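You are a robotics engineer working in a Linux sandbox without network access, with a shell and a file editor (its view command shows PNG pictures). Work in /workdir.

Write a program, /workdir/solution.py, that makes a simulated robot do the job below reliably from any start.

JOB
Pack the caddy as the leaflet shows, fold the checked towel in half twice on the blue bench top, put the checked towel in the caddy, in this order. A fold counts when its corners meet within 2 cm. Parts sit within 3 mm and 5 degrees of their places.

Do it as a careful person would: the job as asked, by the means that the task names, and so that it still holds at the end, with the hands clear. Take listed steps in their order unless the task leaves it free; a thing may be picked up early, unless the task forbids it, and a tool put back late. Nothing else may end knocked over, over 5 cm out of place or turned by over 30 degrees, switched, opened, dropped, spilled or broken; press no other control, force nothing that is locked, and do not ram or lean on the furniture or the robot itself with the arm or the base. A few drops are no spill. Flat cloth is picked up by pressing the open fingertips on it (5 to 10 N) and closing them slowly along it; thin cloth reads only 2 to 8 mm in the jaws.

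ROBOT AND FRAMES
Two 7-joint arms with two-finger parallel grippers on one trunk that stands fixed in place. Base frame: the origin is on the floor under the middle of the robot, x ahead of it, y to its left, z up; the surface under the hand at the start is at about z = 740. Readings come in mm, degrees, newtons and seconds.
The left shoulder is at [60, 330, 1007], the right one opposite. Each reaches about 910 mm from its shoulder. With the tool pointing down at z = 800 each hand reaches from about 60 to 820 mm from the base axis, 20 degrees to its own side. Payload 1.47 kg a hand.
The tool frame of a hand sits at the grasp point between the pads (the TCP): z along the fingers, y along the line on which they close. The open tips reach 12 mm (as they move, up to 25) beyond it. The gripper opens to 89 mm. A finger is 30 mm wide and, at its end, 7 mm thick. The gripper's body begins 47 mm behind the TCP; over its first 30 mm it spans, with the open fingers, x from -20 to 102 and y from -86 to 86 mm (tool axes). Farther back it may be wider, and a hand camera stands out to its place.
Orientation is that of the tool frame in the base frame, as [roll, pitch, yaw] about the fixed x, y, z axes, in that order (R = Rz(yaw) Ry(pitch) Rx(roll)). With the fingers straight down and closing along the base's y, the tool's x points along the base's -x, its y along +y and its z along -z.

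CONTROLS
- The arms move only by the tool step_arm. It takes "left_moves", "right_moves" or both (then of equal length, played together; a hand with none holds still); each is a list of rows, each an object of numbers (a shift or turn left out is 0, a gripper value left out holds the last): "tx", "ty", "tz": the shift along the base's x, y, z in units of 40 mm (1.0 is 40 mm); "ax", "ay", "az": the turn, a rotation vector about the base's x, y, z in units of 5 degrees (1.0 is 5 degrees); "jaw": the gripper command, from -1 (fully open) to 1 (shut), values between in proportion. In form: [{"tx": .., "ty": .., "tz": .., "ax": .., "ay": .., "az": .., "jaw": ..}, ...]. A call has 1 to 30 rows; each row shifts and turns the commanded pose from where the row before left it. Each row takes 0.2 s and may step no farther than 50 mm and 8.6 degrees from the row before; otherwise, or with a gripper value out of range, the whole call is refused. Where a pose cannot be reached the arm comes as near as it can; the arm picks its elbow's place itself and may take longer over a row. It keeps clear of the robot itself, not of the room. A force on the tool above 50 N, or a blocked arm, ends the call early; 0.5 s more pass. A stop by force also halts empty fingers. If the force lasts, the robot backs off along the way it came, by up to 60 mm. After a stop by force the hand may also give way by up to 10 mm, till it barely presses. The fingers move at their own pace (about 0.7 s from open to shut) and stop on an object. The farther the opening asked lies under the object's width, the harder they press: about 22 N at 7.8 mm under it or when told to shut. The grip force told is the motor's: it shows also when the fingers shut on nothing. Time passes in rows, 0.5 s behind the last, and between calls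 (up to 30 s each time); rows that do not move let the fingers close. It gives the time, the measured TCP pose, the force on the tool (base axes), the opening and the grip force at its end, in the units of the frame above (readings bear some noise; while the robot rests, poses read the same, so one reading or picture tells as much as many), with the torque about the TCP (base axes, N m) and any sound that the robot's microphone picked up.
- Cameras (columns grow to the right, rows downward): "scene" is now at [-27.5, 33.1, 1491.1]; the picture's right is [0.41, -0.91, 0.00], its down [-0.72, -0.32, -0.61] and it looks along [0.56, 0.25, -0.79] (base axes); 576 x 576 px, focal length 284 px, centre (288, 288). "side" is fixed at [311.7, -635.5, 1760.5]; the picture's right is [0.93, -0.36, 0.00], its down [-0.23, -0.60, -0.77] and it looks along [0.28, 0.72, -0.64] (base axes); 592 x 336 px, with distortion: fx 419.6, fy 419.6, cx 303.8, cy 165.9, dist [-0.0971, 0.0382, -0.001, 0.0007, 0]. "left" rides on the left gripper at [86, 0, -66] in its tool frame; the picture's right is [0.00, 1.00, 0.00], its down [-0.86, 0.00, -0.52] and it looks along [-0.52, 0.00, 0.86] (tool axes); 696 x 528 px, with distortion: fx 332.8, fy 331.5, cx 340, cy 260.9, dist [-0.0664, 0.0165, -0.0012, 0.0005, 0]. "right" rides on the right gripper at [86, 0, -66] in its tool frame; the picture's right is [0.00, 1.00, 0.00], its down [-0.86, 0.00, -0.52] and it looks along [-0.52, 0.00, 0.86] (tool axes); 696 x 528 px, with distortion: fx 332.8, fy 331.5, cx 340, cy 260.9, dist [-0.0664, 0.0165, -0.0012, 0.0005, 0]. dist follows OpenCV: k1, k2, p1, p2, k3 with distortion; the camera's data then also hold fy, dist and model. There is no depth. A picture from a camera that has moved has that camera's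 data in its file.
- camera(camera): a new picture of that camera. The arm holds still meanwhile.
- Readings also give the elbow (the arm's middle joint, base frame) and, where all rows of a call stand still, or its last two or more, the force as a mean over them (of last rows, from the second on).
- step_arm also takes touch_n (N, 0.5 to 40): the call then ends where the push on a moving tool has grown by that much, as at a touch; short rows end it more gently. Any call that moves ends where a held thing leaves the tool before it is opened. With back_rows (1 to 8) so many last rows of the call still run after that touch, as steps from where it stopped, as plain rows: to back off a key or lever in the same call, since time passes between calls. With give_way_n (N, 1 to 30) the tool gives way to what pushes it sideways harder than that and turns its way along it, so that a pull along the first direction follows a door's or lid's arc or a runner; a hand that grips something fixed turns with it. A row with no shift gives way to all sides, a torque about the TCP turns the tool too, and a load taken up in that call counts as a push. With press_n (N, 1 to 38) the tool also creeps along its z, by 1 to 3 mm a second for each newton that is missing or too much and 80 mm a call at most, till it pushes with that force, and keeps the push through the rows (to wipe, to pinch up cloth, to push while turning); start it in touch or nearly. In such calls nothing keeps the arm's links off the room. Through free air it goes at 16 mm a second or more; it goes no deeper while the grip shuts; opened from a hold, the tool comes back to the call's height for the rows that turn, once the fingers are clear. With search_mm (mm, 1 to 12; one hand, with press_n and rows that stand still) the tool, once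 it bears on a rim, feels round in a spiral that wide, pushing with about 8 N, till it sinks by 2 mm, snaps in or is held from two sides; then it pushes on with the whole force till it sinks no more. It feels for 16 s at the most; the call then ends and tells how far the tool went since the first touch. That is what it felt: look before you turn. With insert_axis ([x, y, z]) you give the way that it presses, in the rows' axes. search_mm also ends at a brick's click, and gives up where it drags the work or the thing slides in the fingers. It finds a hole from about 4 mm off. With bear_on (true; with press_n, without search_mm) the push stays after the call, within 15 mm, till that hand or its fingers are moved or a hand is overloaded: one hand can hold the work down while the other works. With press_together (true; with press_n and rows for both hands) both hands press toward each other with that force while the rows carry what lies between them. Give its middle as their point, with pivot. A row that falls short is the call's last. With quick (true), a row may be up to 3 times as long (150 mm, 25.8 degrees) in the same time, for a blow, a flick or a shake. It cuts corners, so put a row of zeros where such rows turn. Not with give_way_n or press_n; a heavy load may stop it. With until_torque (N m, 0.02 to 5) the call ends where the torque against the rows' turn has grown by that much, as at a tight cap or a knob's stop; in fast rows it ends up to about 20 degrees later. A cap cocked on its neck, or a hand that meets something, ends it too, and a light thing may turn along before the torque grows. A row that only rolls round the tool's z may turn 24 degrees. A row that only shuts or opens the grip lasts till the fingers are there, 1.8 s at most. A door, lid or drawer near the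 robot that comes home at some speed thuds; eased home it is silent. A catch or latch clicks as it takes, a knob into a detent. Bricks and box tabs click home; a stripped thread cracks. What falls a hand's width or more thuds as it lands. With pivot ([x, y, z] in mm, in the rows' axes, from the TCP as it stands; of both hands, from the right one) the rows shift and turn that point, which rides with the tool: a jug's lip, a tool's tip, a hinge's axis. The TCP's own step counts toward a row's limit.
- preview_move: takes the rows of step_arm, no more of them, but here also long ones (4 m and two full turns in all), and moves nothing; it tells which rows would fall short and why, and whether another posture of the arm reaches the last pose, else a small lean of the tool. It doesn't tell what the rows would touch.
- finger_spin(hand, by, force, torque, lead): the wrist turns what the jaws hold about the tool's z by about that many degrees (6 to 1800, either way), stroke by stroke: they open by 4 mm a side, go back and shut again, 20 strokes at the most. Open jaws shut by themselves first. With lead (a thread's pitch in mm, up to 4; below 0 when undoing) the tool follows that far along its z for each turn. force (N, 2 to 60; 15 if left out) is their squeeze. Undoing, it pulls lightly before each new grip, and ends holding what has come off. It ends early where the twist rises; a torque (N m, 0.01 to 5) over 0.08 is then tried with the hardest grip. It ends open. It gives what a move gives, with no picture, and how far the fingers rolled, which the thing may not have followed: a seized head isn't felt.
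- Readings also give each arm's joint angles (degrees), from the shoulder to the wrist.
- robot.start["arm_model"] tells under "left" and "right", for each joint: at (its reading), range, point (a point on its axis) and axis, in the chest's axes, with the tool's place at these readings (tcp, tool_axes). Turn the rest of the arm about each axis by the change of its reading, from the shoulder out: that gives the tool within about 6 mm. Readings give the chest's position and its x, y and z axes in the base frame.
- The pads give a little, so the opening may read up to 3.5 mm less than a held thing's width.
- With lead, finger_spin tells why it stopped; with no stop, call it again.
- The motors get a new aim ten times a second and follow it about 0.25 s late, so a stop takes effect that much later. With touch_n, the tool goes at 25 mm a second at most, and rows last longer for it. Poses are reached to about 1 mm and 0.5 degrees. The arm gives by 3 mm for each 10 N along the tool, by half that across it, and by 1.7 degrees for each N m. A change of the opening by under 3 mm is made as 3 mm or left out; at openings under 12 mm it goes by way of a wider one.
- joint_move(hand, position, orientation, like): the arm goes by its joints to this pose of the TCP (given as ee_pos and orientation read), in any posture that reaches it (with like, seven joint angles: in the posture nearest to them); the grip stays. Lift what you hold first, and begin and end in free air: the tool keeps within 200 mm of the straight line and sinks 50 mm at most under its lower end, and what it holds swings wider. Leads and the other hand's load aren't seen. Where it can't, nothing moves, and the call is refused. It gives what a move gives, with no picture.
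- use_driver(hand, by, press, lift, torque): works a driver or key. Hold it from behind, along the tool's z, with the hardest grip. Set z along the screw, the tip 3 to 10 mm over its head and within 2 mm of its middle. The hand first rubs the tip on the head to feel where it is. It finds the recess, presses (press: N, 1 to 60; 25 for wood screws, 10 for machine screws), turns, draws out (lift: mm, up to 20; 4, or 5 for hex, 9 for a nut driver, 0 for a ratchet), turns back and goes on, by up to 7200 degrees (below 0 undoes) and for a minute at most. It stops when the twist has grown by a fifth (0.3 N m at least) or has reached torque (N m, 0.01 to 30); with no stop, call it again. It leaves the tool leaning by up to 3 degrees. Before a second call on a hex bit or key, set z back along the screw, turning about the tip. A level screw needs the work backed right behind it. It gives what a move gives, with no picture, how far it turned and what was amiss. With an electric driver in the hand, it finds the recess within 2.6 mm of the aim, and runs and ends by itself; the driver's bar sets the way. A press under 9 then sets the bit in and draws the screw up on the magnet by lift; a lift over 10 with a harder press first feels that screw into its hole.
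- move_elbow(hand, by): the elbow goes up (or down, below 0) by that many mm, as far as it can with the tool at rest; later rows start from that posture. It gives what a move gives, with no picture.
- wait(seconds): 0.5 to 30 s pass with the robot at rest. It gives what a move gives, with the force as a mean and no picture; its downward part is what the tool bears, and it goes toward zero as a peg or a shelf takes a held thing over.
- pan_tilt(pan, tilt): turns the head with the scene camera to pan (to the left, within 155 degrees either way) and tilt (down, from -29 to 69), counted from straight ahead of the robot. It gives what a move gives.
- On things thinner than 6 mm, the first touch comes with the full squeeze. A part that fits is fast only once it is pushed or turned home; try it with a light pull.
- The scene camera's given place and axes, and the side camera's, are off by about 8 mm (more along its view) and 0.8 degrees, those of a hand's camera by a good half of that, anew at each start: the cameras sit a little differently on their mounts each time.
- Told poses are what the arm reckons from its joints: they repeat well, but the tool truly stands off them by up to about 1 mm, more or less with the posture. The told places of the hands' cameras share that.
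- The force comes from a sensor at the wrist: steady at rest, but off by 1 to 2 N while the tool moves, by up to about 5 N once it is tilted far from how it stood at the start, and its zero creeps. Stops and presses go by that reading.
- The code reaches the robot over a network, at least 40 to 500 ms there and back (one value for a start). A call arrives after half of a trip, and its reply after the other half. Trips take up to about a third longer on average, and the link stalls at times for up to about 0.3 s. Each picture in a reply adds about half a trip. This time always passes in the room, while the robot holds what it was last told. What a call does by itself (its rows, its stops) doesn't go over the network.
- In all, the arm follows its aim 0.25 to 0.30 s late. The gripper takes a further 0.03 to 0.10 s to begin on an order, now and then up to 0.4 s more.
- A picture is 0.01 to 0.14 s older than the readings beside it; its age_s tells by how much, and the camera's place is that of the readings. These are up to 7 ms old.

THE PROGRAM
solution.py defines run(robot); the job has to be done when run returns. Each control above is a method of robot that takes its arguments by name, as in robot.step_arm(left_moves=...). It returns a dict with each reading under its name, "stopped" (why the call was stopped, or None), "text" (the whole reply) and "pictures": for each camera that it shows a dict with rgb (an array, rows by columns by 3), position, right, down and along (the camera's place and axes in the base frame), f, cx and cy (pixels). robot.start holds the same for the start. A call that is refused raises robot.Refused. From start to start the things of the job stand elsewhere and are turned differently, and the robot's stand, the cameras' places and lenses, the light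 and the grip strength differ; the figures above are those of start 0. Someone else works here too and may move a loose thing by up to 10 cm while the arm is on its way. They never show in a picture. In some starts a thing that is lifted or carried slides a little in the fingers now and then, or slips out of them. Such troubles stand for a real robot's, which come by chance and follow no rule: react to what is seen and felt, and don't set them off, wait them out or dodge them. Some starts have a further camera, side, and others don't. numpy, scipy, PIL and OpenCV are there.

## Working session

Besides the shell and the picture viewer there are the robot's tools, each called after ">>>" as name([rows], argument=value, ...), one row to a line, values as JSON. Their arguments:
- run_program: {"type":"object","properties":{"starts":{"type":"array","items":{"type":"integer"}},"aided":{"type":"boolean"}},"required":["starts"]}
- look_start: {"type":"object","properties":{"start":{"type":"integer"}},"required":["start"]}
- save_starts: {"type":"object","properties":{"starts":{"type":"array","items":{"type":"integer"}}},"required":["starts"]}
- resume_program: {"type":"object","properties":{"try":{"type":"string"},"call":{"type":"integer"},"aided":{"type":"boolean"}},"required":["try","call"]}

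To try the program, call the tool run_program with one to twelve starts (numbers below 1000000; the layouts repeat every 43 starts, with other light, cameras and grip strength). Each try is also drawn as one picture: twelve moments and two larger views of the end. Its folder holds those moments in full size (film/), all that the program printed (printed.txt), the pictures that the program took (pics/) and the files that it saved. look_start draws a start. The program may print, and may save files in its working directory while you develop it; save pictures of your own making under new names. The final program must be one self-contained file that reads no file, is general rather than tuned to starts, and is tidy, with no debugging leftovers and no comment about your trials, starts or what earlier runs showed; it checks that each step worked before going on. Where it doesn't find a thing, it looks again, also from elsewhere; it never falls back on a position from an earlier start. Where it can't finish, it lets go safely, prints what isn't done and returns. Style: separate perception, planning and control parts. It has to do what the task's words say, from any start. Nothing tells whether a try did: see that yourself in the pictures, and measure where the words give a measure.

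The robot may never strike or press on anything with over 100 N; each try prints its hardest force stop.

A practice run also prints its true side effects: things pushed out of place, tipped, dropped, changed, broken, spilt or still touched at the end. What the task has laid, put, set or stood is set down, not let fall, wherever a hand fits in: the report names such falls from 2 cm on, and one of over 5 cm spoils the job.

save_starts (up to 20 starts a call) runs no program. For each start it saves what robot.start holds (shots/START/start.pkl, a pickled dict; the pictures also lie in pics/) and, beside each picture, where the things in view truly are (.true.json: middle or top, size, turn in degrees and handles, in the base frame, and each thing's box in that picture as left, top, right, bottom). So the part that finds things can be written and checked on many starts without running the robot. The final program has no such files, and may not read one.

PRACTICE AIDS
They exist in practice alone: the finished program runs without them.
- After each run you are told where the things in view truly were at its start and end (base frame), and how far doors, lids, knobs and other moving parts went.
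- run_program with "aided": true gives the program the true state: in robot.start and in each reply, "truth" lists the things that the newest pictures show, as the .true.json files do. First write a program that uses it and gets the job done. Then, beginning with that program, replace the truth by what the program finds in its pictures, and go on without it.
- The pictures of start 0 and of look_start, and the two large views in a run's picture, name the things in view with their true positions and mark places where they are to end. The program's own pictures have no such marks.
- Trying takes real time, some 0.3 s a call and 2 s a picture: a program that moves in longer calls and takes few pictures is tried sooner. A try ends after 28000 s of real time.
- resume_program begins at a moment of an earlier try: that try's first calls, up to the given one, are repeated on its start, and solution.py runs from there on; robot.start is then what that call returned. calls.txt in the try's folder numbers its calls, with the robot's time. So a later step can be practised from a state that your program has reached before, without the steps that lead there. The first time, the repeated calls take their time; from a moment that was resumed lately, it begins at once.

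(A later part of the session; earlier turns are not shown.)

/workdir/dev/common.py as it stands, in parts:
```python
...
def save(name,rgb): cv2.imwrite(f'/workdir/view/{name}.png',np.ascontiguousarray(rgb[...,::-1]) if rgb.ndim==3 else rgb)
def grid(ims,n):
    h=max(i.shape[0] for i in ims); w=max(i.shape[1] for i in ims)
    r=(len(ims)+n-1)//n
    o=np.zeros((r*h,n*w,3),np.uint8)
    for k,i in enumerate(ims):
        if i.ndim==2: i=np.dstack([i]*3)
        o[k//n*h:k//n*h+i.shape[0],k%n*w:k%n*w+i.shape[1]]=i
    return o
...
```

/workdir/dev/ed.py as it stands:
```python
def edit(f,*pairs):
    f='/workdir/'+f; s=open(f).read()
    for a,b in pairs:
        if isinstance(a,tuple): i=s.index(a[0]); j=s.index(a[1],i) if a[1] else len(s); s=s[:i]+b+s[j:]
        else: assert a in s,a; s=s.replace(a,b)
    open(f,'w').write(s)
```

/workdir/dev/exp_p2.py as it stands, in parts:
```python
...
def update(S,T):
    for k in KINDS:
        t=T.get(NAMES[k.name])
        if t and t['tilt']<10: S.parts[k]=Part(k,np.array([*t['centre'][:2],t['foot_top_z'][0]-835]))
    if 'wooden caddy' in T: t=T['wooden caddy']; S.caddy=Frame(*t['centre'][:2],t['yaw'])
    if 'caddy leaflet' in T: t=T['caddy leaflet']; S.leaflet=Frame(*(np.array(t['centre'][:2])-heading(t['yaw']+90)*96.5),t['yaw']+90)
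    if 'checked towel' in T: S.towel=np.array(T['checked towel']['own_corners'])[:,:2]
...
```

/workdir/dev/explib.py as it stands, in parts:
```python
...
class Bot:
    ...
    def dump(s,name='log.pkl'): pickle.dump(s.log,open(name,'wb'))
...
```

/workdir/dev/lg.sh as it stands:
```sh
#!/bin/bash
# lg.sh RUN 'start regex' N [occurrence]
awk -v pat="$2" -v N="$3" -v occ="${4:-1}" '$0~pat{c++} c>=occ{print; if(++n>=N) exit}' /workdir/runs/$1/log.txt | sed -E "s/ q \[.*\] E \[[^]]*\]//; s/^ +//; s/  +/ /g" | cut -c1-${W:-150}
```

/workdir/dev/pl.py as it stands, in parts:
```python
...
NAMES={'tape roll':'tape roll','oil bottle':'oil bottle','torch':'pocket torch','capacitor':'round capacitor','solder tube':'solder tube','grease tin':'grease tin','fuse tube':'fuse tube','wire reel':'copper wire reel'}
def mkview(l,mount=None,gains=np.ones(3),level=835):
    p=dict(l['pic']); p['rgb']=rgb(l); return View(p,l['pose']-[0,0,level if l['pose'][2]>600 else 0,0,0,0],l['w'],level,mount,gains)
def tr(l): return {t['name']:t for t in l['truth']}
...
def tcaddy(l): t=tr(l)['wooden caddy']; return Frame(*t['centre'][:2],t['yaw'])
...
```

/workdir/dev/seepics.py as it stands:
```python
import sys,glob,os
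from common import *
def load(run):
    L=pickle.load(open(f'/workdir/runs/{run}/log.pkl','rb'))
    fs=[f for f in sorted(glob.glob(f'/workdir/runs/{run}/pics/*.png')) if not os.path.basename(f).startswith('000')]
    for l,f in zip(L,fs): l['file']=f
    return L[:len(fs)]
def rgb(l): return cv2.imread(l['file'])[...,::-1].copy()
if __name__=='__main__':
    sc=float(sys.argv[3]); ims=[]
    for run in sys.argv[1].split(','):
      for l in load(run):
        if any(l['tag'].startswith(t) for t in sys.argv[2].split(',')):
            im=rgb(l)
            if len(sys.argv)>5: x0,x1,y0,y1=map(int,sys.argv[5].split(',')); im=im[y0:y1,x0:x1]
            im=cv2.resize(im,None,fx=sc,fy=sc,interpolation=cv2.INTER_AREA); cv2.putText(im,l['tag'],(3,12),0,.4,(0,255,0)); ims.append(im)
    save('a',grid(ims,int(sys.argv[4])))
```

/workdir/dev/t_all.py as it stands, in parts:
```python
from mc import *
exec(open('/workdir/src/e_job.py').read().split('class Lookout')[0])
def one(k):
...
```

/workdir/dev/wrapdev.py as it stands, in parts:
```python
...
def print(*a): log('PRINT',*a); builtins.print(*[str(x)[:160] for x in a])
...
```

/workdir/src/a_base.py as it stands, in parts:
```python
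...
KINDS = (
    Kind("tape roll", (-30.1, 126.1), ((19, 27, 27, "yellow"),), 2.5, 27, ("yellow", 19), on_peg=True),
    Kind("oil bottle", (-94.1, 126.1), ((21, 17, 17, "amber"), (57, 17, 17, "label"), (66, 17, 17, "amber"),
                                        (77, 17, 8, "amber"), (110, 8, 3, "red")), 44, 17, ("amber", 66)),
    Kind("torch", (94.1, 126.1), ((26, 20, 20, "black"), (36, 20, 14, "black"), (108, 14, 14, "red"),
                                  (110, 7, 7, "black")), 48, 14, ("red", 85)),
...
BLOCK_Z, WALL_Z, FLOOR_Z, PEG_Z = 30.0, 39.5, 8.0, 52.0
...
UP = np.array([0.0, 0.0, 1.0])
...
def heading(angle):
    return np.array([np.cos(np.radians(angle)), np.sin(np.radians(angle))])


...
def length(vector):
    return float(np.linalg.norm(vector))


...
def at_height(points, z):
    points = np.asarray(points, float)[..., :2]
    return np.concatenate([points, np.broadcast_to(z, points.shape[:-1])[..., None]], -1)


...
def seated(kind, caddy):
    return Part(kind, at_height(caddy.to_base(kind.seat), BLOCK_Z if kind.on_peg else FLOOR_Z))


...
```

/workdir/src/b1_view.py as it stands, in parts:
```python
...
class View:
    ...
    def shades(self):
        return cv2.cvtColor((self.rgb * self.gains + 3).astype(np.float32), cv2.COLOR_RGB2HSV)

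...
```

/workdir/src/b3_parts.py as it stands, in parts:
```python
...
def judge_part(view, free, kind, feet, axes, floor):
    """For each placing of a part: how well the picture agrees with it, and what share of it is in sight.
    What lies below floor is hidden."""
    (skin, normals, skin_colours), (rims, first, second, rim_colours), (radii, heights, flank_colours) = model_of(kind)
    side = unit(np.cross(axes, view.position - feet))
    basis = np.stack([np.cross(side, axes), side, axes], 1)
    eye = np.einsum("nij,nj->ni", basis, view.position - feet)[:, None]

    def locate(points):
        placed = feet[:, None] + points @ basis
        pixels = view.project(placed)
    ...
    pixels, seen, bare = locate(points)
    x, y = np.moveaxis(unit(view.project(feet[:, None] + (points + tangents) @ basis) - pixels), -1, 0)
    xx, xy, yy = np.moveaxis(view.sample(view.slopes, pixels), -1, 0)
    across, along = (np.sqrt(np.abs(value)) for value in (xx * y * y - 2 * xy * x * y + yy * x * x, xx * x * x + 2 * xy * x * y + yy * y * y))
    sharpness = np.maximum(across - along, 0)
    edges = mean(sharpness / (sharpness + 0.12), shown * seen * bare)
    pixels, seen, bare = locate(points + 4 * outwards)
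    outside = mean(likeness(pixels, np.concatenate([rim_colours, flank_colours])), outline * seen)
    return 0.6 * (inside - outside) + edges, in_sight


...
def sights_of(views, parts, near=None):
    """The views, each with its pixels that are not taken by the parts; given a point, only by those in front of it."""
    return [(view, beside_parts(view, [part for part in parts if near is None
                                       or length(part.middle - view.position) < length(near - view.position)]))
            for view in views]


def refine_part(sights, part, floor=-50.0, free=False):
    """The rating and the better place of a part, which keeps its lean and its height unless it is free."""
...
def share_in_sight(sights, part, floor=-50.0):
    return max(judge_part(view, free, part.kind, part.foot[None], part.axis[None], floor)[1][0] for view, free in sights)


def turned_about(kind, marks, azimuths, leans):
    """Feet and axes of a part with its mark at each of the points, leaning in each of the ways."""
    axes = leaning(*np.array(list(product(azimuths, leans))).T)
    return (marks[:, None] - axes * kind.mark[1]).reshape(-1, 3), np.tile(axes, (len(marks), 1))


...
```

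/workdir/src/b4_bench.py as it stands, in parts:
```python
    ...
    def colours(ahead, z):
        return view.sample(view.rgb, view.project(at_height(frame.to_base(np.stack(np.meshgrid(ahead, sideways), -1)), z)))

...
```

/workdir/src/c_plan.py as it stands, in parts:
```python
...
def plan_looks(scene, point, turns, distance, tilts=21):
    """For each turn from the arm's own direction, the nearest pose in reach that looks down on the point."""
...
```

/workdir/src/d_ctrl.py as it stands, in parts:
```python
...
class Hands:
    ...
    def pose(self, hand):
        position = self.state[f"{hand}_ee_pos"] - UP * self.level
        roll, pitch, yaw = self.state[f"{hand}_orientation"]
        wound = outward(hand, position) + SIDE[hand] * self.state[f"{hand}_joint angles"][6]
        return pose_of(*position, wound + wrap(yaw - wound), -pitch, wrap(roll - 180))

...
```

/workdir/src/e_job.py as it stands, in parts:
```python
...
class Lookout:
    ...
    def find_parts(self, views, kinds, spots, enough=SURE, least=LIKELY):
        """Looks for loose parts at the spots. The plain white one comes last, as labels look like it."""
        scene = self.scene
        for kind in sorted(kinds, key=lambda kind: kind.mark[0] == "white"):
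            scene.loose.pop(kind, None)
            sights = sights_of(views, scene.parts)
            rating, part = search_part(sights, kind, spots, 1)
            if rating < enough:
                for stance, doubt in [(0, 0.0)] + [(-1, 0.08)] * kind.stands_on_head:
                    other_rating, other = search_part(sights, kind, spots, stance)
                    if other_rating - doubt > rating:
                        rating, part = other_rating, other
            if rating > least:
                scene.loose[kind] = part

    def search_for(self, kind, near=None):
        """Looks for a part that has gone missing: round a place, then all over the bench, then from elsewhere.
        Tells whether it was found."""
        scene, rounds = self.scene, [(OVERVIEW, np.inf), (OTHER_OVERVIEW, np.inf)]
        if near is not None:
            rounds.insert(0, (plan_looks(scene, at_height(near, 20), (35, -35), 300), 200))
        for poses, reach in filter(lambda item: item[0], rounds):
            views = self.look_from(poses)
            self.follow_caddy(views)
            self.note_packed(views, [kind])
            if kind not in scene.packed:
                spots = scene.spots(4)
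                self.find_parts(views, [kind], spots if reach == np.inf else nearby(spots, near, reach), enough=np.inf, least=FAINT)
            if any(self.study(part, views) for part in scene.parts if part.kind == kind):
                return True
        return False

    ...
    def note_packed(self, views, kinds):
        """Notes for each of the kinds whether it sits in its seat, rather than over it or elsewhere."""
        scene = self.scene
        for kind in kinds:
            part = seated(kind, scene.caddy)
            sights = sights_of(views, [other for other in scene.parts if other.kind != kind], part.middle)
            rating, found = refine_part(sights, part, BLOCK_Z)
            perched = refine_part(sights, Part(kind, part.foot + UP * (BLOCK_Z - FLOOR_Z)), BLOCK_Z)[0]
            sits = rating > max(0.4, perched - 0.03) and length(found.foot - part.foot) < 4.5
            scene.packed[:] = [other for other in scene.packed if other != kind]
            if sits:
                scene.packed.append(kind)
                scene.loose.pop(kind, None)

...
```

View /workdir/view/a.png

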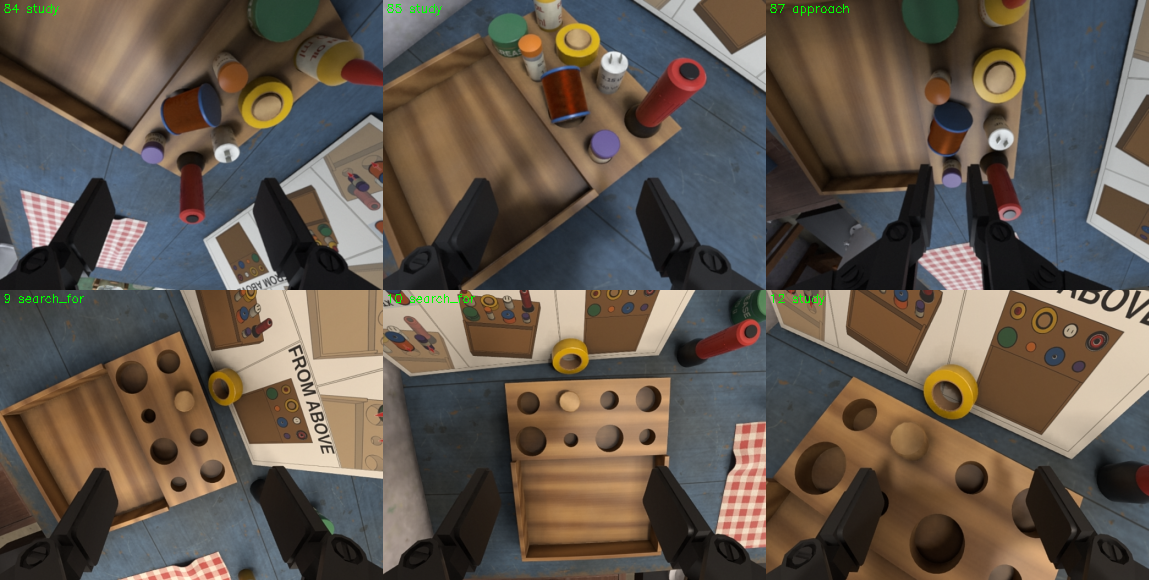

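```bash
cd /workdir/dev; cat v.py; cat pl.py; ./py v.py 061_start130 49,50,55,56,57,58 wire 0.55 3 | cut -c1-150
```

```text
import sys
from pl import *
run=sys.argv[1]; idx=list(map(int,sys.argv[2].split(','))); name=sys.argv[3] if len(sys.argv)>3 else None
L=load(run); ims=[]
for i in idx:
    l=L[i]; im=rgb(l)
    if name:
        for t in l['truth'] or []:
            if name in t['name']: print(i,l['tag'],l['pose'].round(1),t['name'],np.round(np.array(t['centre'])-[0,0,835],1),t.get('tilt'),{k:v for k,v in t.items() if k not in('name','centre','tilt','box','size','yaw')})
    sc=float(sys.argv[4]) if len(sys.argv)>4 else .7
    im=cv2.resize(im,None,fx=sc,fy=sc,interpolation=cv2.INTER_AREA); cv2.putText(im,'%d %s'%(i,l['tag']),(3,12),0,.4,(0,255,0)); ims.append(im)
save('a',grid(ims,int(sys.argv[5]) if len(sys.argv)>5 else 3))
from seepics import *
import time
SRC=['a_base','b1_view','b2_caddy','b3_parts','b4_bench','c_plan']
for f in SRC:
    if os.path.exists(f'/workdir/src/{f}.py'): exec(compile(open(f'/workdir/src/{f}.py').read(),f,'exec'))
NAMES={'tape roll':'tape roll','oil bottle':'oil bottle','torch':'pocket torch','capacitor':'round capacitor','solder tube':'solder tube','grease tin':'grease tin','fuse tube':'fuse tube','wire reel':'copper wire reel'}
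def mkview(l,mount=None,gains=np.ones(3),level=835):
    p=dict(l['pic']); p['rgb']=rgb(l); return View(p,l['pose']-[0,0,level if l['pose'][2]>600 else 0,0,0,0],l['w'],level,mount,gains)
def tr(l): return {t['name']:t for t in l['truth']}
def tparts(l):
    T=tr(l); return {k:Part(k,np.array([*T[NAMES[k.name]]['centre'][:2],T[NAMES[k.name]]['centre'][2]-835-k.height/2])) for k in KINDS if NAMES[k.name] in T and T[NAMES[k.name]]['tilt']<10}
def tcaddy(l): t=tr(l)['wooden caddy']; return Frame(*t['centre'][:2],t['yaw'])
def draw(v,im,pts,col=(0,255,0)):
    for u in v.project(pts): cv2.circle(im,tuple(np.round(u*8).astype(int)),4,col,-1,cv2.LINE_AA,3)
49 search_for [6.890e+02 4.332e+02 2.280e+02 4.680e+01 2.100e+01 3.000e-01] copper wire reel [723. 473.  25.] 0 {'foot_top_z': [835.0, 885.0]}
50 search_for [677.4 494.8 229.  -22.8  21.    0. ] copper wire reel [723. 473.  25.] 0 {'foot_top_z': [835.0, 885.0]}
55 study [720.7 422.9 149.   87.6  18.6   0. ] copper wire reel [723. 473.  25.] 0 {'foot_top_z': [835.0, 885.0]}
56 study [ 6.184e+02  4.509e+02  1.100e+02  1.250e+01  4.830e+01 -5.000e-01] copper wire reel [723. 473.  25.] 0 {'foot_top_z': [835.0, 885.0]}
57 pack_all [412.1 568.7 238.5  73.7  20.8  -0.6] copper wire reel [723. 473.  25.] 0 {'foot_top_z': [835.0, 885.0]}
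58 pack_all [3.713e+02 6.191e+02 2.371e+02 3.000e+00 2.120e+01 5.000e-01] copper wire reel [723. 473.  25.] 0 {'foot_top_z': [835.0, 885.0]}
```

View /workdir/view/a.png

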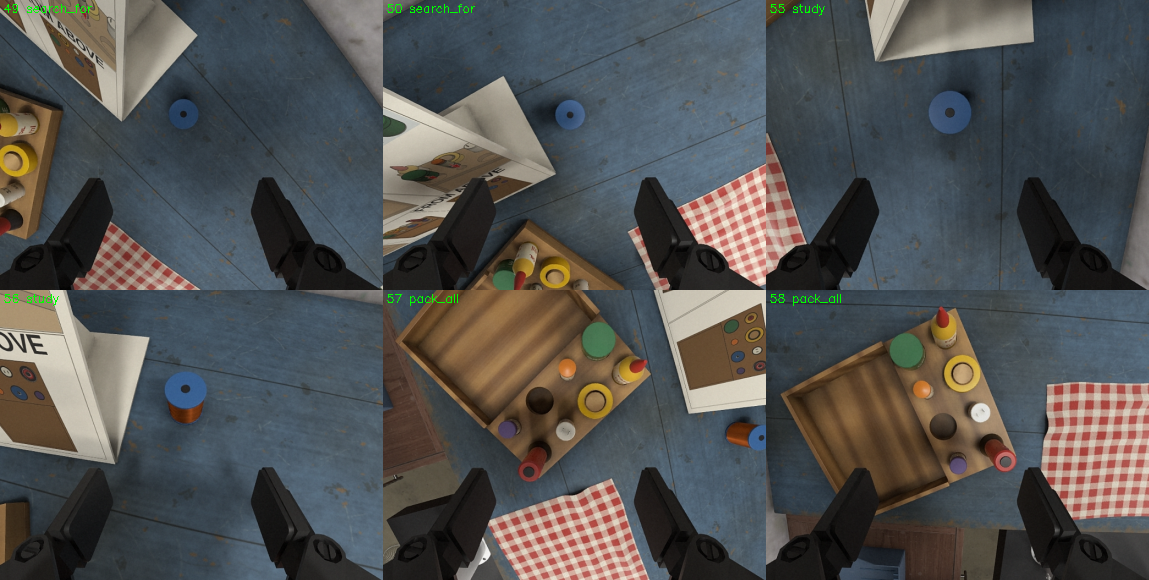

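```bash
cd /workdir/dev; cat t_seatrate.py; cat seepics.py; cat py; nproc; ls ../runs | sed 's/_start.*//' | uniq -c | tail -22 | tr '\n' ' '
```

```text
from pl import *
import sys,re
R={}
for f in sorted(glob.glob('/workdir/runs/056*')):
    lines=open(f+'/log.txt').read().split('\n'); tag=''
    for i,l in enumerate(lines):
        m=re.search(r'PIC \d+ (\w+)',l)
        if m: tag=m.group(1)
        if '> note_packed' in l:
            j=i+1
            while 'refine_part' in lines[j] and 'refine_part' in lines[j+1]:
                a=re.search(r'\(([-\d.]+) (\w+)',lines[j]); b=re.search(r'\(([-\d.]+)',lines[j+1])
                R.setdefault((tag,a.group(2)),[]).append((float(a.group(1)),float(b.group(1)))); j+=2
for k,v in sorted(R.items()):
    v=np.array(v); print(k,' '.join('%d'%(x*100) for x in np.sort(v[:,0])),'| min diff %.2f'%(v[:,0]-v[:,1]).min())
import sys,glob,os
from common import *
def load(run):
    L=pickle.load(open(f'/workdir/runs/{run}/log.pkl','rb'))
    fs=[f for f in sorted(glob.glob(f'/workdir/runs/{run}/pics/*.png')) if not os.path.basename(f).startswith('000')]
    for l,f in zip(L,fs): l['file']=f
    return L[:len(fs)]
def rgb(l): return cv2.imread(l['file'])[...,::-1].copy()
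if __name__=='__main__':
    sc=float(sys.argv[3]); ims=[]
    for run in sys.argv[1].split(','):
      for l in load(run):
        if any(l['tag'].startswith(t) for t in sys.argv[2].split(',')):
            im=rgb(l)
            if len(sys.argv)>5: x0,x1,y0,y1=map(int,sys.argv[5].split(',')); im=im[y0:y1,x0:x1]
            im=cv2.resize(im,None,fx=sc,fy=sc,interpolation=cv2.INTER_AREA); cv2.putText(im,l['tag'],(3,12),0,.4,(0,255,0)); ims.append(im)
    save('a',grid(ims,int(sys.argv[4])))
#!/bin/bash
cd /workdir/dev; PYTHONPATH=/workdir/dev:$PYTHONPATH exec python "$@"
2
      1 040       1 041      12 042       4 043       1 044       1 045       1 046       1 047       1 048       6 049       1 050       1 051       1 052       1 053       1 054       1 055      12 056       6 057       5 058       6 059       6 060      12 061 
```

```bash
cd /workdir/dev; cp -r ../src src_bak_061; cat > /tmp/e1.py <<'E'
import ed
ed.edit('src/b3_parts.py',
('''    """For each placing of a part: how well the picture agrees with it, and what share of it is in sight.
    What lies below floor is hidden."""''','''    """For each placing of a part: how well the picture agrees with it, what share of it is in sight, and what
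    share of that has its colours. What lies below floor is hidden."""'''),
("    return 0.6 * (inside - outside) + edges, in_sight\n","    return 0.6 * (inside - outside) + edges, in_sight, inside\n"),
('''def turned_about(''','''def share_in_colour(sights, part, floor):
    _, in_sight, in_colour = np.hstack([judge_part(view, free, part.kind, part.foot[None], part.axis[None], floor)
                                        for view, free in sights])
    return in_sight @ in_colour / (in_sight.sum() + 0.12)


def turned_about('''))
E
./py /tmp/e1.py
cat > t_seatcol.py <<'E'
from pl import *
import sys,re
R={}
for f in sorted(sum((glob.glob(f'/workdir/runs/{a}') for a in sys.argv[1:]),[])):
    run=f.split('/')[-1]; L=load(run); known={}; n=0
    for i,l in enumerate(L):
        if not l['truth'] or l['hand']!='left': continue
        T=tr(l); known.update(T)
        if l['tag'] not in('transfer','pack_all','study','search_for') or l['mount'] is None or 'wooden caddy' not in T: continue
        n+=1
        if l['tag'] in ('search_for','study') and n%2: continue
        v=mkview(l,l['mount'],l['gains']); c=tcaddy(l); st={}
        for k in KINDS:
            t=known.get(NAMES[k.name]); s=seated(k,c)
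            d=999 if t is None else length(np.array(t['centre'])-[0,0,835]-s.middle)
            st[k]=1 if d<4 and t['tilt']<10 else 0 if d>70 else -1
        packed=[seated(k,c) for k in KINDS if st[k]==1]
        for k in KINDS:
            if st[k]<0 or (st[k]==1 and NAMES[k.name] not in T): continue
            s=seated(k,c); sights=sights_of([v],[p for p in packed if p.kind!=k],s.middle)
            if share_in_sight(sights,s,BLOCK_Z)<.4: continue
            r,fd=refine_part(sights,s,BLOCK_Z)
            R.setdefault((k.name,st[k]),[]).append((r,share_in_colour(sights,fd,BLOCK_Z),length(fd.foot-s.foot),run,i,l['tag']))
pickle.dump(R,open('/tmp/seatcol_%s.pkl'%sys.argv[1][:3],'wb'))
E
(time ./py t_seatcol.py '061*' '058*') 2>&1 | tail -5 & (time ./py t_seatcol.py '056*' '060*') 2>&1 | tail -5; wait
cat > /tmp/s.py <<'E'
import pickle,glob,numpy as np
R={}
for f in glob.glob('/tmp/seatcol_*.pkl'):
    for k,v in pickle.load(open(f,'rb')).items(): R.setdefault(k,[]).extend(v)
for k,v in sorted(R.items()):
    a=np.array([x[:3] for x in v]); q=[0,1,5,50] if k[1] else [50,95,99,100]
    print(k,len(v),'rating',np.percentile(a[:,0],q).round(2),'colour',np.percentile(a[:,1],q).round(2), 'pass now',np.sum((a[:,0]>.4)&(a[:,2]<4.5)),'with colour',[int(np.sum((a[:,0]>.4)&(a[:,2]<4.5)&(a[:,1]>t))) for t in(.2,.3,.4,.5)])
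E
./py /tmp/s.py
```

```text
real	1m24.483s
user	1m15.050s
sys	0m0.877s

real	1m50.176s
user	1m36.755s
sys	0m1.323s
('capacitor', 0) 148 rating [0.23 0.49 0.52 0.52] colour [0.   0.14 0.38 0.47] pass now 0 with colour [0, 0, 0, 0]
('capacitor', 1) 508 rating [0.46 0.53 0.66 0.99] colour [0.1  0.19 0.25 0.66] pass now 505 with colour [495, 470, 417, 355]
('fuse tube', 0) 300 rating [0.22 0.37 0.43 0.48] colour [0.   0.14 0.17 0.2 ] pass now 0 with colour [0, 0, 0, 0]
('fuse tube', 1) 308 rating [0.61 0.63 0.72 0.85] colour [0.21 0.32 0.37 0.62] pass now 308 with colour [308, 306, 289, 246]
('grease tin', 0) 264 rating [0.26 0.43 0.5  0.55] colour [0. 0. 0. 0.] pass now 10 with colour [0, 0, 0, 0]
('grease tin', 1) 284 rating [0.53 0.56 0.67 0.9 ] colour [0.11 0.13 0.32 0.68] pass now 282 with colour [274, 269, 258, 245]
('oil bottle', 0) 72 rating [0.11 0.27 0.43 0.48] colour [0.03 0.34 0.4  0.43] pass now 1 with colour [1, 1, 1, 0]
('oil bottle', 1) 538 rating [0.36 0.5  0.57 0.65] colour [0.19 0.3  0.45 0.61] pass now 504 with colour [503, 500, 491, 456]
('solder tube', 0) 189 rating [0.15 0.3  0.35 0.36] colour [0.   0.17 0.23 0.25] pass now 0 with colour [0, 0, 0, 0]
('solder tube', 1) 458 rating [0.43 0.49 0.61 0.79] colour [0.02 0.12 0.31 0.58] pass now 453 with colour [445, 437, 408, 313]
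('tape roll', 0) 56 rating [0.16 0.23 0.27 0.3 ] colour [0.   0.   0.04 0.05] pass now 0 with colour [0, 0, 0, 0]
('tape roll', 1) 425 rating [0.56 0.62 0.81 1.06] colour [0.07 0.16 0.4  0.85] pass now 422 with colour [414, 406, 400, 396]
('torch', 0) 76 rating [0.18 0.3  0.34 0.36] colour [0.11 0.27 0.33 0.38] pass now 0 with colour [0, 0, 0, 0]
('torch', 1) 459 rating [0.72 0.76 0.8  0.93] colour [0.46 0.51 0.57 0.79] pass now 441 with colour [441, 441, 441, 438]
('wire reel', 0) 428 rating [0.25 0.43 0.54 0.62] colour [0.   0.13 0.2  0.24] pass now 4 with colour [0, 0, 0, 0]
('wire reel', 1) 124 rating [0.81 0.81 0.85 1.08] colour [0.36 0.4  0.46 0.83] pass now 124 with colour [124, 124, 123, 116]
```

```bash
cd /workdir/dev; cat >> /tmp/s.py <<'E'
print()
for k,v in sorted(R.items()):
    a=np.array([x[:3] for x in v]); s=a[:,0]+a[:,1]; o=np.argsort(s if k[1] else -s)
    print(k,' '.join('%.2f+%.2f%s'%(a[i,0],a[i,1],'' if a[i,2]<4.5 else '!') for i in o[:7]), [v[i][3][:3]+v[i][3][9:]+':%d'%v[i][4]+v[i][5][:2] for i in o[:2]])
E
./py /tmp/s.py | tail -16
```

```text
('capacitor', 0) 0.37+0.47! 0.27+0.36! 0.26+0.36! 0.19+0.39! 0.25+0.29! 0.52+0.00! 0.52+0.00! ['060116:44st', '061133:18tr']
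('capacitor', 1) 0.53+0.10 0.48+0.20 0.50+0.21 0.55+0.16 0.57+0.19 0.57+0.19 0.57+0.19 ['058102:40tr', '05687:60tr']
('fuse tube', 0) 0.33+0.20! 0.33+0.18 0.48+0.00! 0.47+0.00! 0.45+0.00! 0.26+0.19 0.43+0.00! ['060115:36se', '058111:38tr']
('fuse tube', 1) 0.61+0.21 0.64+0.30 0.61+0.33 0.63+0.32 0.68+0.30 0.64+0.34 0.65+0.35 ['05687:60tr', '060120:157tr']
('grease tin', 0) 0.55+0.00! 0.51+0.00 0.50+0.00! 0.50+0.00 0.47+0.00! 0.47+0.00! 0.47+0.00! ['05689:13tr', '060121:165se']
('grease tin', 1) 0.54+0.17! 0.60+0.11 0.62+0.13 0.66+0.11 0.53+0.25 0.66+0.12 0.57+0.25 ['060116:116st', '060115:116pa']
('oil bottle', 0) 0.48+0.43 0.40+0.39! 0.38+0.35! 0.28+0.24 0.13+0.33! 0.25+0.20 0.23+0.20 ['060112:10se', '058110:10se']
('oil bottle', 1) 0.41+0.22 0.46+0.19 0.36+0.30! 0.45+0.30! 0.52+0.26! 0.51+0.30! 0.56+0.25 ['061127:37tr', '06189:38tr']
('solder tube', 0) 0.29+0.25! 0.23+0.25! 0.23+0.23 0.26+0.20 0.25+0.20 0.25+0.20 0.36+0.09! ['060120:92st', '061125:14tr']
('solder tube', 1) 0.45+0.02! 0.43+0.08 0.50+0.04 0.55+0.04 0.46+0.13 0.46+0.14! 0.49+0.18 ['058111:97tr', '060115:80st']
('tape roll', 0) 0.30+0.00! 0.23+0.00! 0.23+0.00! 0.23+0.00! 0.22+0.00! 0.22+0.00 0.21+0.00! ['060120:65st', '060120:103st']
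('tape roll', 1) 0.56+0.10 0.62+0.07 0.59+0.13 0.60+0.13 0.63+0.15 0.61+0.19 0.64+0.21 ['058109:28tr', '05696:40pa']
('torch', 0) 0.36+0.38! 0.31+0.31! 0.30+0.31 0.33+0.26 0.31+0.28! 0.29+0.25 0.27+0.26! ['05694:10tr', '061129:10tr']
('torch', 1) 0.74+0.46 0.76+0.48 0.74+0.50 0.74+0.52 0.76+0.50 0.79+0.49 0.78+0.51 ['05687:47se', '060120:153st']
('wire reel', 0) 0.62+0.00! 0.62+0.00! 0.62+0.00! 0.59+0.00 0.55+0.00 0.53+0.00 0.53+0.00! ['060121:165se', '060121:102se']
('wire reel', 1) 0.81+0.36 0.81+0.40 0.83+0.41 0.85+0.40 0.84+0.43 0.84+0.45 0.81+0.49 ['058111:154pa', '061128:47pa']
```

```bash
cd /workdir/dev; cat >> /tmp/s.py <<'E'
print()
for k,v in sorted(R.items()):
    a=np.array([x[:3] for x in v]); ok=(a[:,0]>.4)&(a[:,2]<4.5)
    if ok.any(): print(k,ok.sum(),[int(np.sum(ok&(a[:,1]>t))) for t in(.02,.04,.06,.08,.1,.15)], a[ok][:,:2].round(2).tolist() if k[1]==0 and k[0]=='wire reel' else '')
E
./py /tmp/s.py | tail -11; cat > /tmp/p.py <<'E'
from pl import *
ims=[]
for run,i in (('058_start111',97),('060_start115',116),('058_start109',28),('058_start102',40),('056_start96',40),('060_start112',10)):
    l=load(run)[i]; im=cv2.resize(rgb(l),None,fx=.55,fy=.55,interpolation=cv2.INTER_AREA); cv2.putText(im,'%s %d %s'%(run,i,l['gains'].round(2)),(3,12),0,.4,(0,255,0)); ims.append(im)
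save('a',grid(ims,3))
E
./py /tmp/p.py
```

```text
('capacitor', 1) 505 [505, 505, 505, 505, 504, 504] 
('fuse tube', 1) 308 [308, 308, 308, 308, 308, 308] 
('grease tin', 0) 10 [0, 0, 0, 0, 0, 0] 
('grease tin', 1) 282 [282, 282, 282, 282, 282, 278] 
('oil bottle', 0) 1 [1, 1, 1, 1, 1, 1] 
('oil bottle', 1) 504 [504, 504, 504, 504, 504, 504] 
('solder tube', 1) 453 [453, 453, 451, 450, 450, 448] 
('tape roll', 1) 422 [422, 422, 422, 421, 420, 417] 
('torch', 1) 441 [441, 441, 441, 441, 441, 441] 
('wire reel', 0) 4 [0, 0, 0, 0, 0, 0] [[0.55, 0.0], [0.59, 0.0], [0.53, 0.0], [0.52, 0.0]]
('wire reel', 1) 124 [124, 124, 124, 124, 124, 124] 
```

View /workdir/view/a.png

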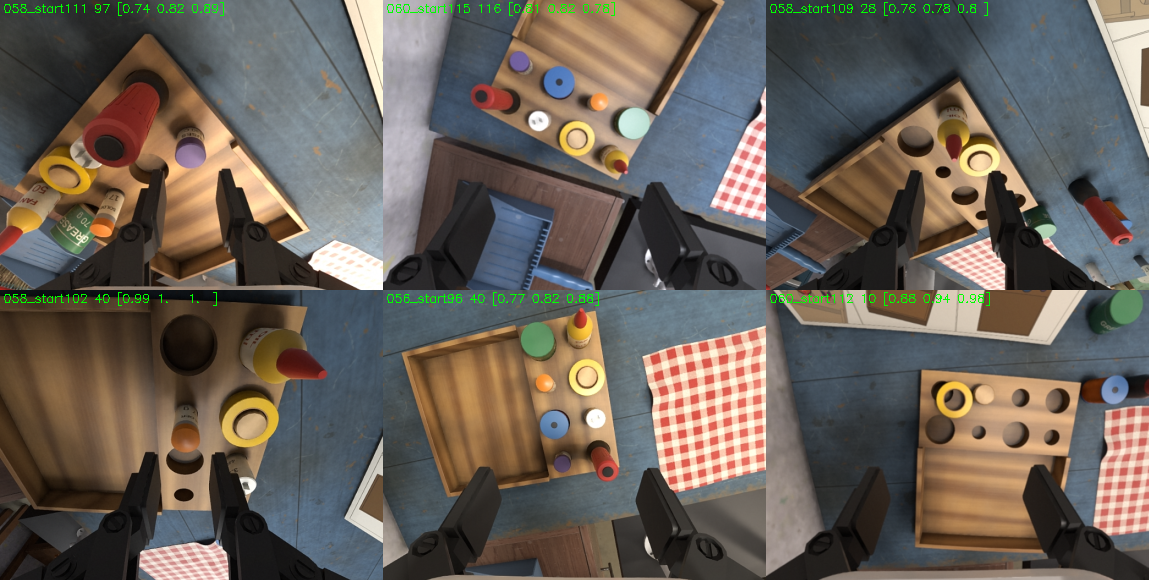

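```bash
cd /workdir/dev; cat > /tmp/e2.py <<'E'
import ed
ed.edit('src/e_job.py',
('''        """Notes for each of the kinds whether it sits in its seat, rather than over it or elsewhere."""''',
'''        """Notes for each of the kinds whether it sits in its seat, rather than over it or elsewhere.
        An empty hole has its part's outline, but not its colours."""'''),
('''            sits = rating > max(0.4, perched - 0.03) and length(found.foot - part.foot) < 4.5
''','''            sits = (rating > max(0.4, perched - 0.03) and length(found.foot - part.foot) < 4.5
                    and share_in_colour(sights, found, BLOCK_Z) > 0.06)
'''),
('''        scene.loose.pop(kind, None)
        self.note_packed(views, [kind])
        packed = kind in scene.packed
''','''        scene.loose.pop(kind, None)
        if length(part.middle - seated(kind, scene.caddy).middle) < 70:
            self.note_packed(views, [kind])
        packed = kind in scene.packed
'''),
("plan_looks(scene, at_height(near, 20), (35, -35), 300), 200))","plan_looks(scene, at_height(near, 20), (35, -35), 300, (21, 38)), 200))"))
E
./py /tmp/e2.py; W=190 ./lg.sh 061_start126 'transfer .*sold' 60 | cut -c1-170
```

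```text
168.2 > transfer ((sold@[609.8, -6.5, 0.0] [609.8, -6.5, 60.9, -31.5, 0.0, 0.0] [403.5, 711.3, 8.0] 67.98 0))
174.6 . l 22 [609.6, -7.5, 121.3, -31.5, 0.1, -0.2] F [0.1, 0.1, -0.5] w 41.2 0.1 
174.6 PIC 23 approach
174.6 > follow_parts ((.))
174.6 refine_part (0.83 sold@[611.5, -7.5, 0.0])
174.6 refine_part (0.84 fuse@[524.0, 44.0, 0.0])
174.6 refine_part (0.98 wire@[535.8, -54.5, 0.0])
174.6 refine_part (0.83 sold@[611.5, -7.5, 0.0])
174.6 > take (sold@[611.5, -7.5, 0.0] [611.5, -7.5, 60.9, -31.5, 0.0, 0.0])
176.2 . l 1 [611.1, -7.6, 113.4, -31.5, -0.2, 0.1] F [0.6, 0.0, 0.3] w 41.2 0.0 
179.2 . l 11 ('touch_n', 6) [611.5, -7.5, 59.2, -31.5, -0.3, 0.1] F [0.4, 0.0, -0.1] w 41.2 0.1 
182.0 . l 8 [611.4, -7.5, 60.3, -31.4, 0.2, -0.2] F [0.6, -0.1, -0.2] w 22.0 27.5 
183.2 . l 2 [611.2, -8.3, 104.2, -31.4, 0.1, 0.1] F [0.5, 0.0, -0.7] w 22.0 28.0 
183.2 PIC 24 lift
183.2 find_held_part sold@[611.2, -8.2, 43.9]
183.2 > seat (67.98)
190.3 . l 28 [403.9, 712.5, 125.6, 68.1, 0.5, 0.0] F [0.2, -0.1, 0.0] w 22.4 27.9 
190.3 PIC 25 seat
190.3 find_held_part sold@[404.0, 712.9, 65.3]
190.3 fit_caddy (F(416.2,640.8,345.0) -0.55 [] 0.68)
190.3 outline_caddy (0.32 F(418.7,640.6,348.0))
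190.3 fit_caddy (F(416.2,640.8,345.0) -0.54 [] 0.67)
192.0 . l 1 [404.1, 711.8, 114.8, 68.2, -0.1, 0.0] F [0.1, 1.0, -0.2] w 22.4 27.5 
194.6 . l 19 ('touch_n', 3) [404.2, 712.0, 94.8, 68.1, -0.1, 0.0] F [-0.2, 0.6, -0.3] w 22.4 27.6 stopped in row 9 (left hand): the force on the tool changed by as much a
212.0 . l 3 ('press_n', 10) ('search_mm', 6) ('insert_axis', [0, 0, -1]) [399.3, 710.6, 93.2, 67.8, 0.5, -1.7] F [10.3, -3.4, 7.9] w 22.8 28.1 
213.2 . l 2 [399.8, 710.5, 93.0, 68.1, 0.4, -1.1] F [4.4, -1.9, 9.5] w 22.8 28.1 
214.5 . l 2 [395.7, 711.0, 130.0, 68.4, 0.1, -0.1] F [0.2, -0.1, -0.3] w 22.8 27.8 
214.5 PIC 26 lift
214.5 find_held_part sold@[395.8, 710.9, 69.7]
216.1 . l 1 [403.6, 711.9, 126.1, 68.4, 0.1, -0.2] F [0.3, 0.1, -0.1] w 22.8 28.7 
216.1 PIC 27 seat
216.1 find_held_part sold@[403.8, 711.8, 65.8]
216.1 fit_caddy (F(415.1,640.7,345.0) -0.77 [] 0.63)
216.1 outline_caddy (0.32 F(419.2,640.8,348.0))
216.1 fit_caddy (F(415.1,640.7,345.0) -0.77 [] 0.64)
217.8 . l 1 [403.1, 710.8, 115.2, 67.9, 0.4, 0.2] F [0.3, 0.0, -0.2] w 22.8 28.2 
219.1 . l 19 ('touch_n', 3) [403.0, 710.8, 114.3, 67.9, 0.4, 0.2] F [0.0, -0.1, -0.1] w 22.8 28.3 stopped in row 2 (left hand): the force on the tool changed by as much a
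231.4 . l 3 ('press_n', 10) ('search_mm', 9) ('insert_axis', [0, 0, -1]) [399.4, 709.7, 92.9, 68.0, -0.2, -1.2] F [0.6, -0.1, 1.0] w 22.4 27.8 stopped in row 3 (left hand
232.7 . l 2 [399.5, 709.7, 92.9, 68.0, -0.2, -1.2] F [0.2, 0.1, 0.7] w 22.4 28.0 
234.1 . l 2 [399.3, 709.6, 137.0, 68.0, -0.2, -1.2] F [0.1, 0.1, -0.2] w 22.4 28.3 
234.1 PIC 28 lift
234.1 find_held_part sold@[400.3, 708.8, 76.7] ax[-0.02, 0.01, 1.0]
234.1 seat False
234.1 > set_down ([516.2, 221.5, 60.3, -13.4, 0.2, 0.0])
239.3 . l 19 [517.3, 221.6, 84.9, -13.5, 0.2, -0.1] F [0.3, -0.3, 1.6] w 22.4 28.1 
240.6 . l 12 ('touch_n', 3) [517.2, 222.0, 84.8, -13.4, 0.1, 0.0] F [0.4, 0.0, 0.4] w 22.4 28.1 stopped in row 2 (left hand): the force on the tool changed by as much as 
240.6 PRINT Packing the solder tube: it did not go into its seat.
241.8 . l 12 ('touch_n', 3) [517.5, 221.9, 84.8, -13.5, 0.1, 0.0] F [0.2, 0.0, 0.4] w 22.4 28.3 stopped in row 2 (left hand): the force on the tool changed by as much as 
243.6 . l 3 [517.5, 221.9, 84.8, -13.4, 0.1, 0.0] F [0.4, 0.0, -0.1] w 42.4 0.0 
245.7 . l 6 [517.3, 222.0, 170.6, -13.4, 0.2, 0.0] F [0.5, 0.1, -0.1] w 42.4 0.2 
245.7 > search_for (solder tube [517.2, 222.0, 61.5])
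247.8 . l 6 [465.2, 201.1, 227.2, 22.0, 21.0, -0.1] F [0.6, 0.0, -0.3] w 88.8 0.0 
247.8 PIC 29 search_for
250.9 . l 9 [479.2, 263.6, 226.7, -48.9, 20.8, 0.2] F [0.8, 0.1, 0.0] w 88.8 0.0 
250.9 PIC 30 search_for
250.9 fit_caddy (F(415.2,641.5,344.9) 0.20 [] 0.83)
250.9 > note_packed ((. .) (solder tube))
250.9 refine_part (0.00 sold@[403.1, 712.2, 8.0])
250.9 refine_part (0.00 sold@[403.1, 712.2, 30.0])
250.9 search_part (1.20 sold@[520.8, 220.0, 0.0])
```

```bash
cd /workdir/dev; ./py v.py 061_start126 24,25,26,27,28 solder 0.55 3 | cut -c1-170
```

```text
24 lift [ 6.112e+02 -8.300e+00  1.042e+02 -3.140e+01  1.000e-01  1.000e-01] solder tube [610.  -7.  81.] 0 {'foot_top_z': [879.0, 954.0]}
25 seat [4.039e+02 7.125e+02 1.256e+02 6.810e+01 5.000e-01 0.000e+00] solder tube [403. 712.  76.] 1 {'foot_top_z': [873.0, 948.0]}
26 lift [ 3.957e+02  7.110e+02  1.300e+02  6.840e+01  1.000e-01 -1.000e-01] solder tube [397. 713.  83.] 5 {'foot_top_z': [879.0, 957.0]}
27 seat [ 4.036e+02  7.119e+02  1.261e+02  6.840e+01  1.000e-01 -2.000e-01] solder tube [405. 713.  79.] 5 {'foot_top_z': [875.0, 952.0]}
28 lift [ 3.993e+02  7.096e+02  1.370e+02  6.800e+01 -2.000e-01 -1.200e+00] solder tube [401. 710.  90.] 5 {'foot_top_z': [887.0, 964.0]}
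```

View /workdir/view/a.png

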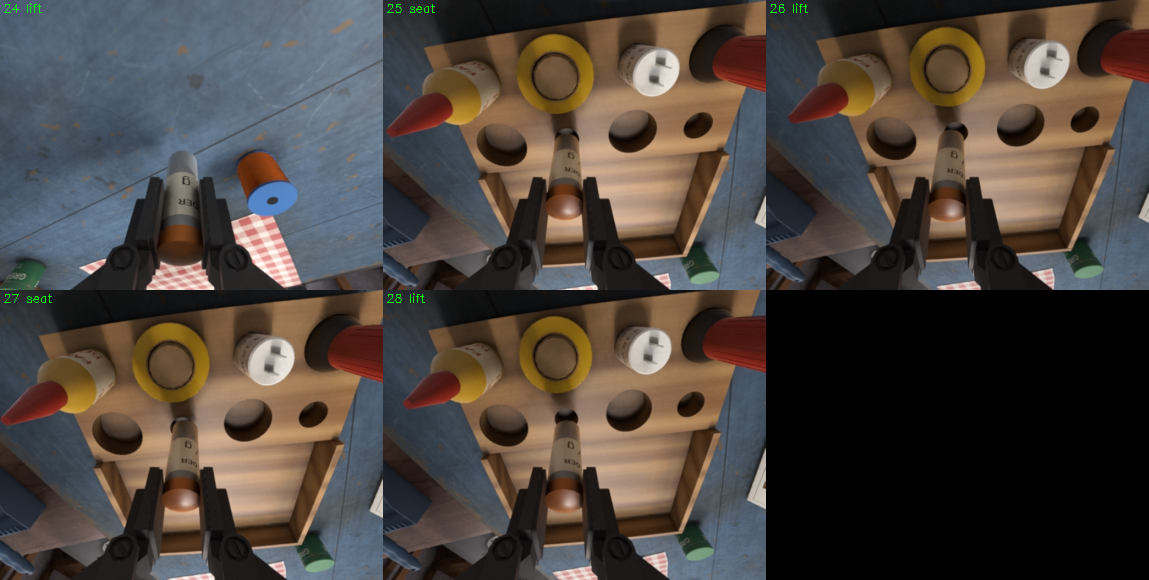

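```bash
cd /workdir/dev; cat t_slide2.py; cat > /tmp/q.py <<'E'
from pl import *
L=load('061_start126'); k=KINDS[4]
for i,foot in ((24,[611.2,-8.2,43.9]),(25,[404.0,712.9,65.3]),(27,[403.8,711.8,65.8])):
    l=L[i]; v=mkview(l,l['mount'],l['gains']); sl=np.arange(-6,38,2.)[:,None]
    for sh in (0,-2,2):
        feet=np.array(foot)-sl*UP+sh*at_height(heading(v.pose[3]),0)
        j=judge_part(v,v.free,k,feet,np.tile(UP,(len(sl),1)),BLOCK_Z)
        print(i,sh,(j[0]*100).astype(int).tolist())
    print('  in',(j[2]*100).astype(int).tolist())
    print(v.shades[375,330].round(2),v.shades[290,335].round(2),v.shades[440,330].round(2),l['gains'])
E
./py /tmp/q.py
```

```text
from t_slide import *
def one(run):
    try: L=load(run); C=cases(run)
    except Exception as e: return []
    res=[]
    for i,part,grasp in C:
        l=L[i]
        if not l['truth'] or l['mount'] is None or (run=='049_start0' and i>20): continue
        T=tr(l).get(NAMES[part.kind.name])
        if not T: continue
        v=mkview(l,l['mount'],l['gains']); p=part.carried(grasp,v.pose); true=p.middle[2]-(T['centre'][2]-835)
        offs=np.arange(-40,72,2.)
        side=axes_of(v.pose)[:,0]*[1,1,0]
        G=np.array([(o,s) for o in offs for s in(-2,0,2)])
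        r=rate_part([(v,v.free)],p.kind,p.foot-G[:,:1]*UP+G[:,1:]*side,np.tile(p.axis,(len(G),1)),BLOCK_Z).reshape(-1,3).max(1)
        res.append((run,i,p.kind.name,true,r))
    return res
runs=[f.split('/')[-1] for a in sys.argv[1:] for f in sorted(glob.glob('/workdir/runs/'+a))]
R=sum(Pool(2).map(one,runs),[]); offs=np.arange(-40,72,2.)
for k in KINDS:
    S=[r for r in R if r[2]==k.name]; lim=k.height-k.tip_height
    N=[r for r in S if abs(r[3])<7]
    false=[r[4][(offs>8)&(offs<=lim)].max()-r[4][abs(offs)<=6].max() for r in N]
    print(k.name,len(N),'false max %.2f'%max(false),'sens',[(d,np.round(np.percentile([r[4][abs(offs)<=6].max()-r[4][abs(offs+d)<=6].max() for r in N],[0,20,50]),2).tolist()) for d in(16,24,32) if d<lim+4])
    for r in S:
        if r[3]>=7: print('    true',r[:2],round(r[3]),offs[r[4].argmax()],round(r[4].max()-r[4][abs(offs)<=6].max(),2))
24 0 [57, 66, 70, 64, 68, 59, 51, 49, 52, 42, 42, 49, 41, 38, 39, 36, 34, 31, 30, 34, 30, 35]
24 -2 [50, 58, 60, 72, 69, 70, 59, 50, 50, 56, 44, 51, 44, 47, 40, 40, 41, 39, 34, 36, 36, 36]
24 2 [64, 67, 63, 54, 60, 53, 46, 45, 41, 37, 48, 38, 39, 35, 32, 32, 26, 25, 32, 31, 33, 26]
  in [67, 76, 75, 70, 67, 70, 65, 59, 58, 56, 56, 50, 52, 54, 50, 41, 44, 45, 40, 33, 33, 33]
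[5.6160e+01 1.1000e-01 1.2641e+02] [2.0349e+02 1.0000e-01 1.0058e+02] [ 25.88   0.7  108.22] [0.93219386 0.96402952 0.95387424]
25 0 [26, 18, 22, 36, 41, 28, 18, 29, 26, 31, 30, 30, 30, 16, 20, 34, 32, 43, 35, 35, 35, 40]
25 -2 [35, 22, 18, 26, 41, 45, 25, 22, 28, 29, 36, 30, 31, 36, 19, 19, 30, 32, 46, 31, 34, 25]
25 2 [18, 23, 30, 33, 31, 18, 24, 24, 22, 28, 23, 25, 17, 20, 34, 30, 39, 39, 36, 36, 33, 22]
  in [2, 0, 7, 5, 2, 2, 9, 8, 2, 4, 13, 10, 6, 7, 17, 12, 11, 13, 11, 9, 10, 7]
[ 19.43   0.33 142.77] [ 35.61   0.34 115.62] [ 31.58   0.44 123.4 ] [0.93219386 0.96402952 0.95387424]
27 0 [27, 14, 22, 27, 38, 34, 24, 21, 19, 22, 38, 29, 21, 20, 26, 26, 23, 28, 27, 24, 20, 22]
27 -2 [34, 20, 15, 21, 31, 38, 27, 24, 24, 20, 24, 38, 29, 24, 21, 28, 33, 28, 20, 25, 25, 24]
27 2 [14, 19, 25, 29, 31, 21, 18, 17, 21, 31, 29, 18, 18, 21, 21, 24, 34, 24, 21, 25, 22, 21]
  in [5, 9, 8, 3, 6, 9, 10, 5, 8, 12, 13, 7, 10, 15, 14, 7, 10, 7, 5, 9, 6, 5]
[ 19.73   0.36 142.57] [ 37.03   0.31 112.77] [ 31.7    0.44 101.  ] [0.93219386 0.96402952 0.95387424]
```

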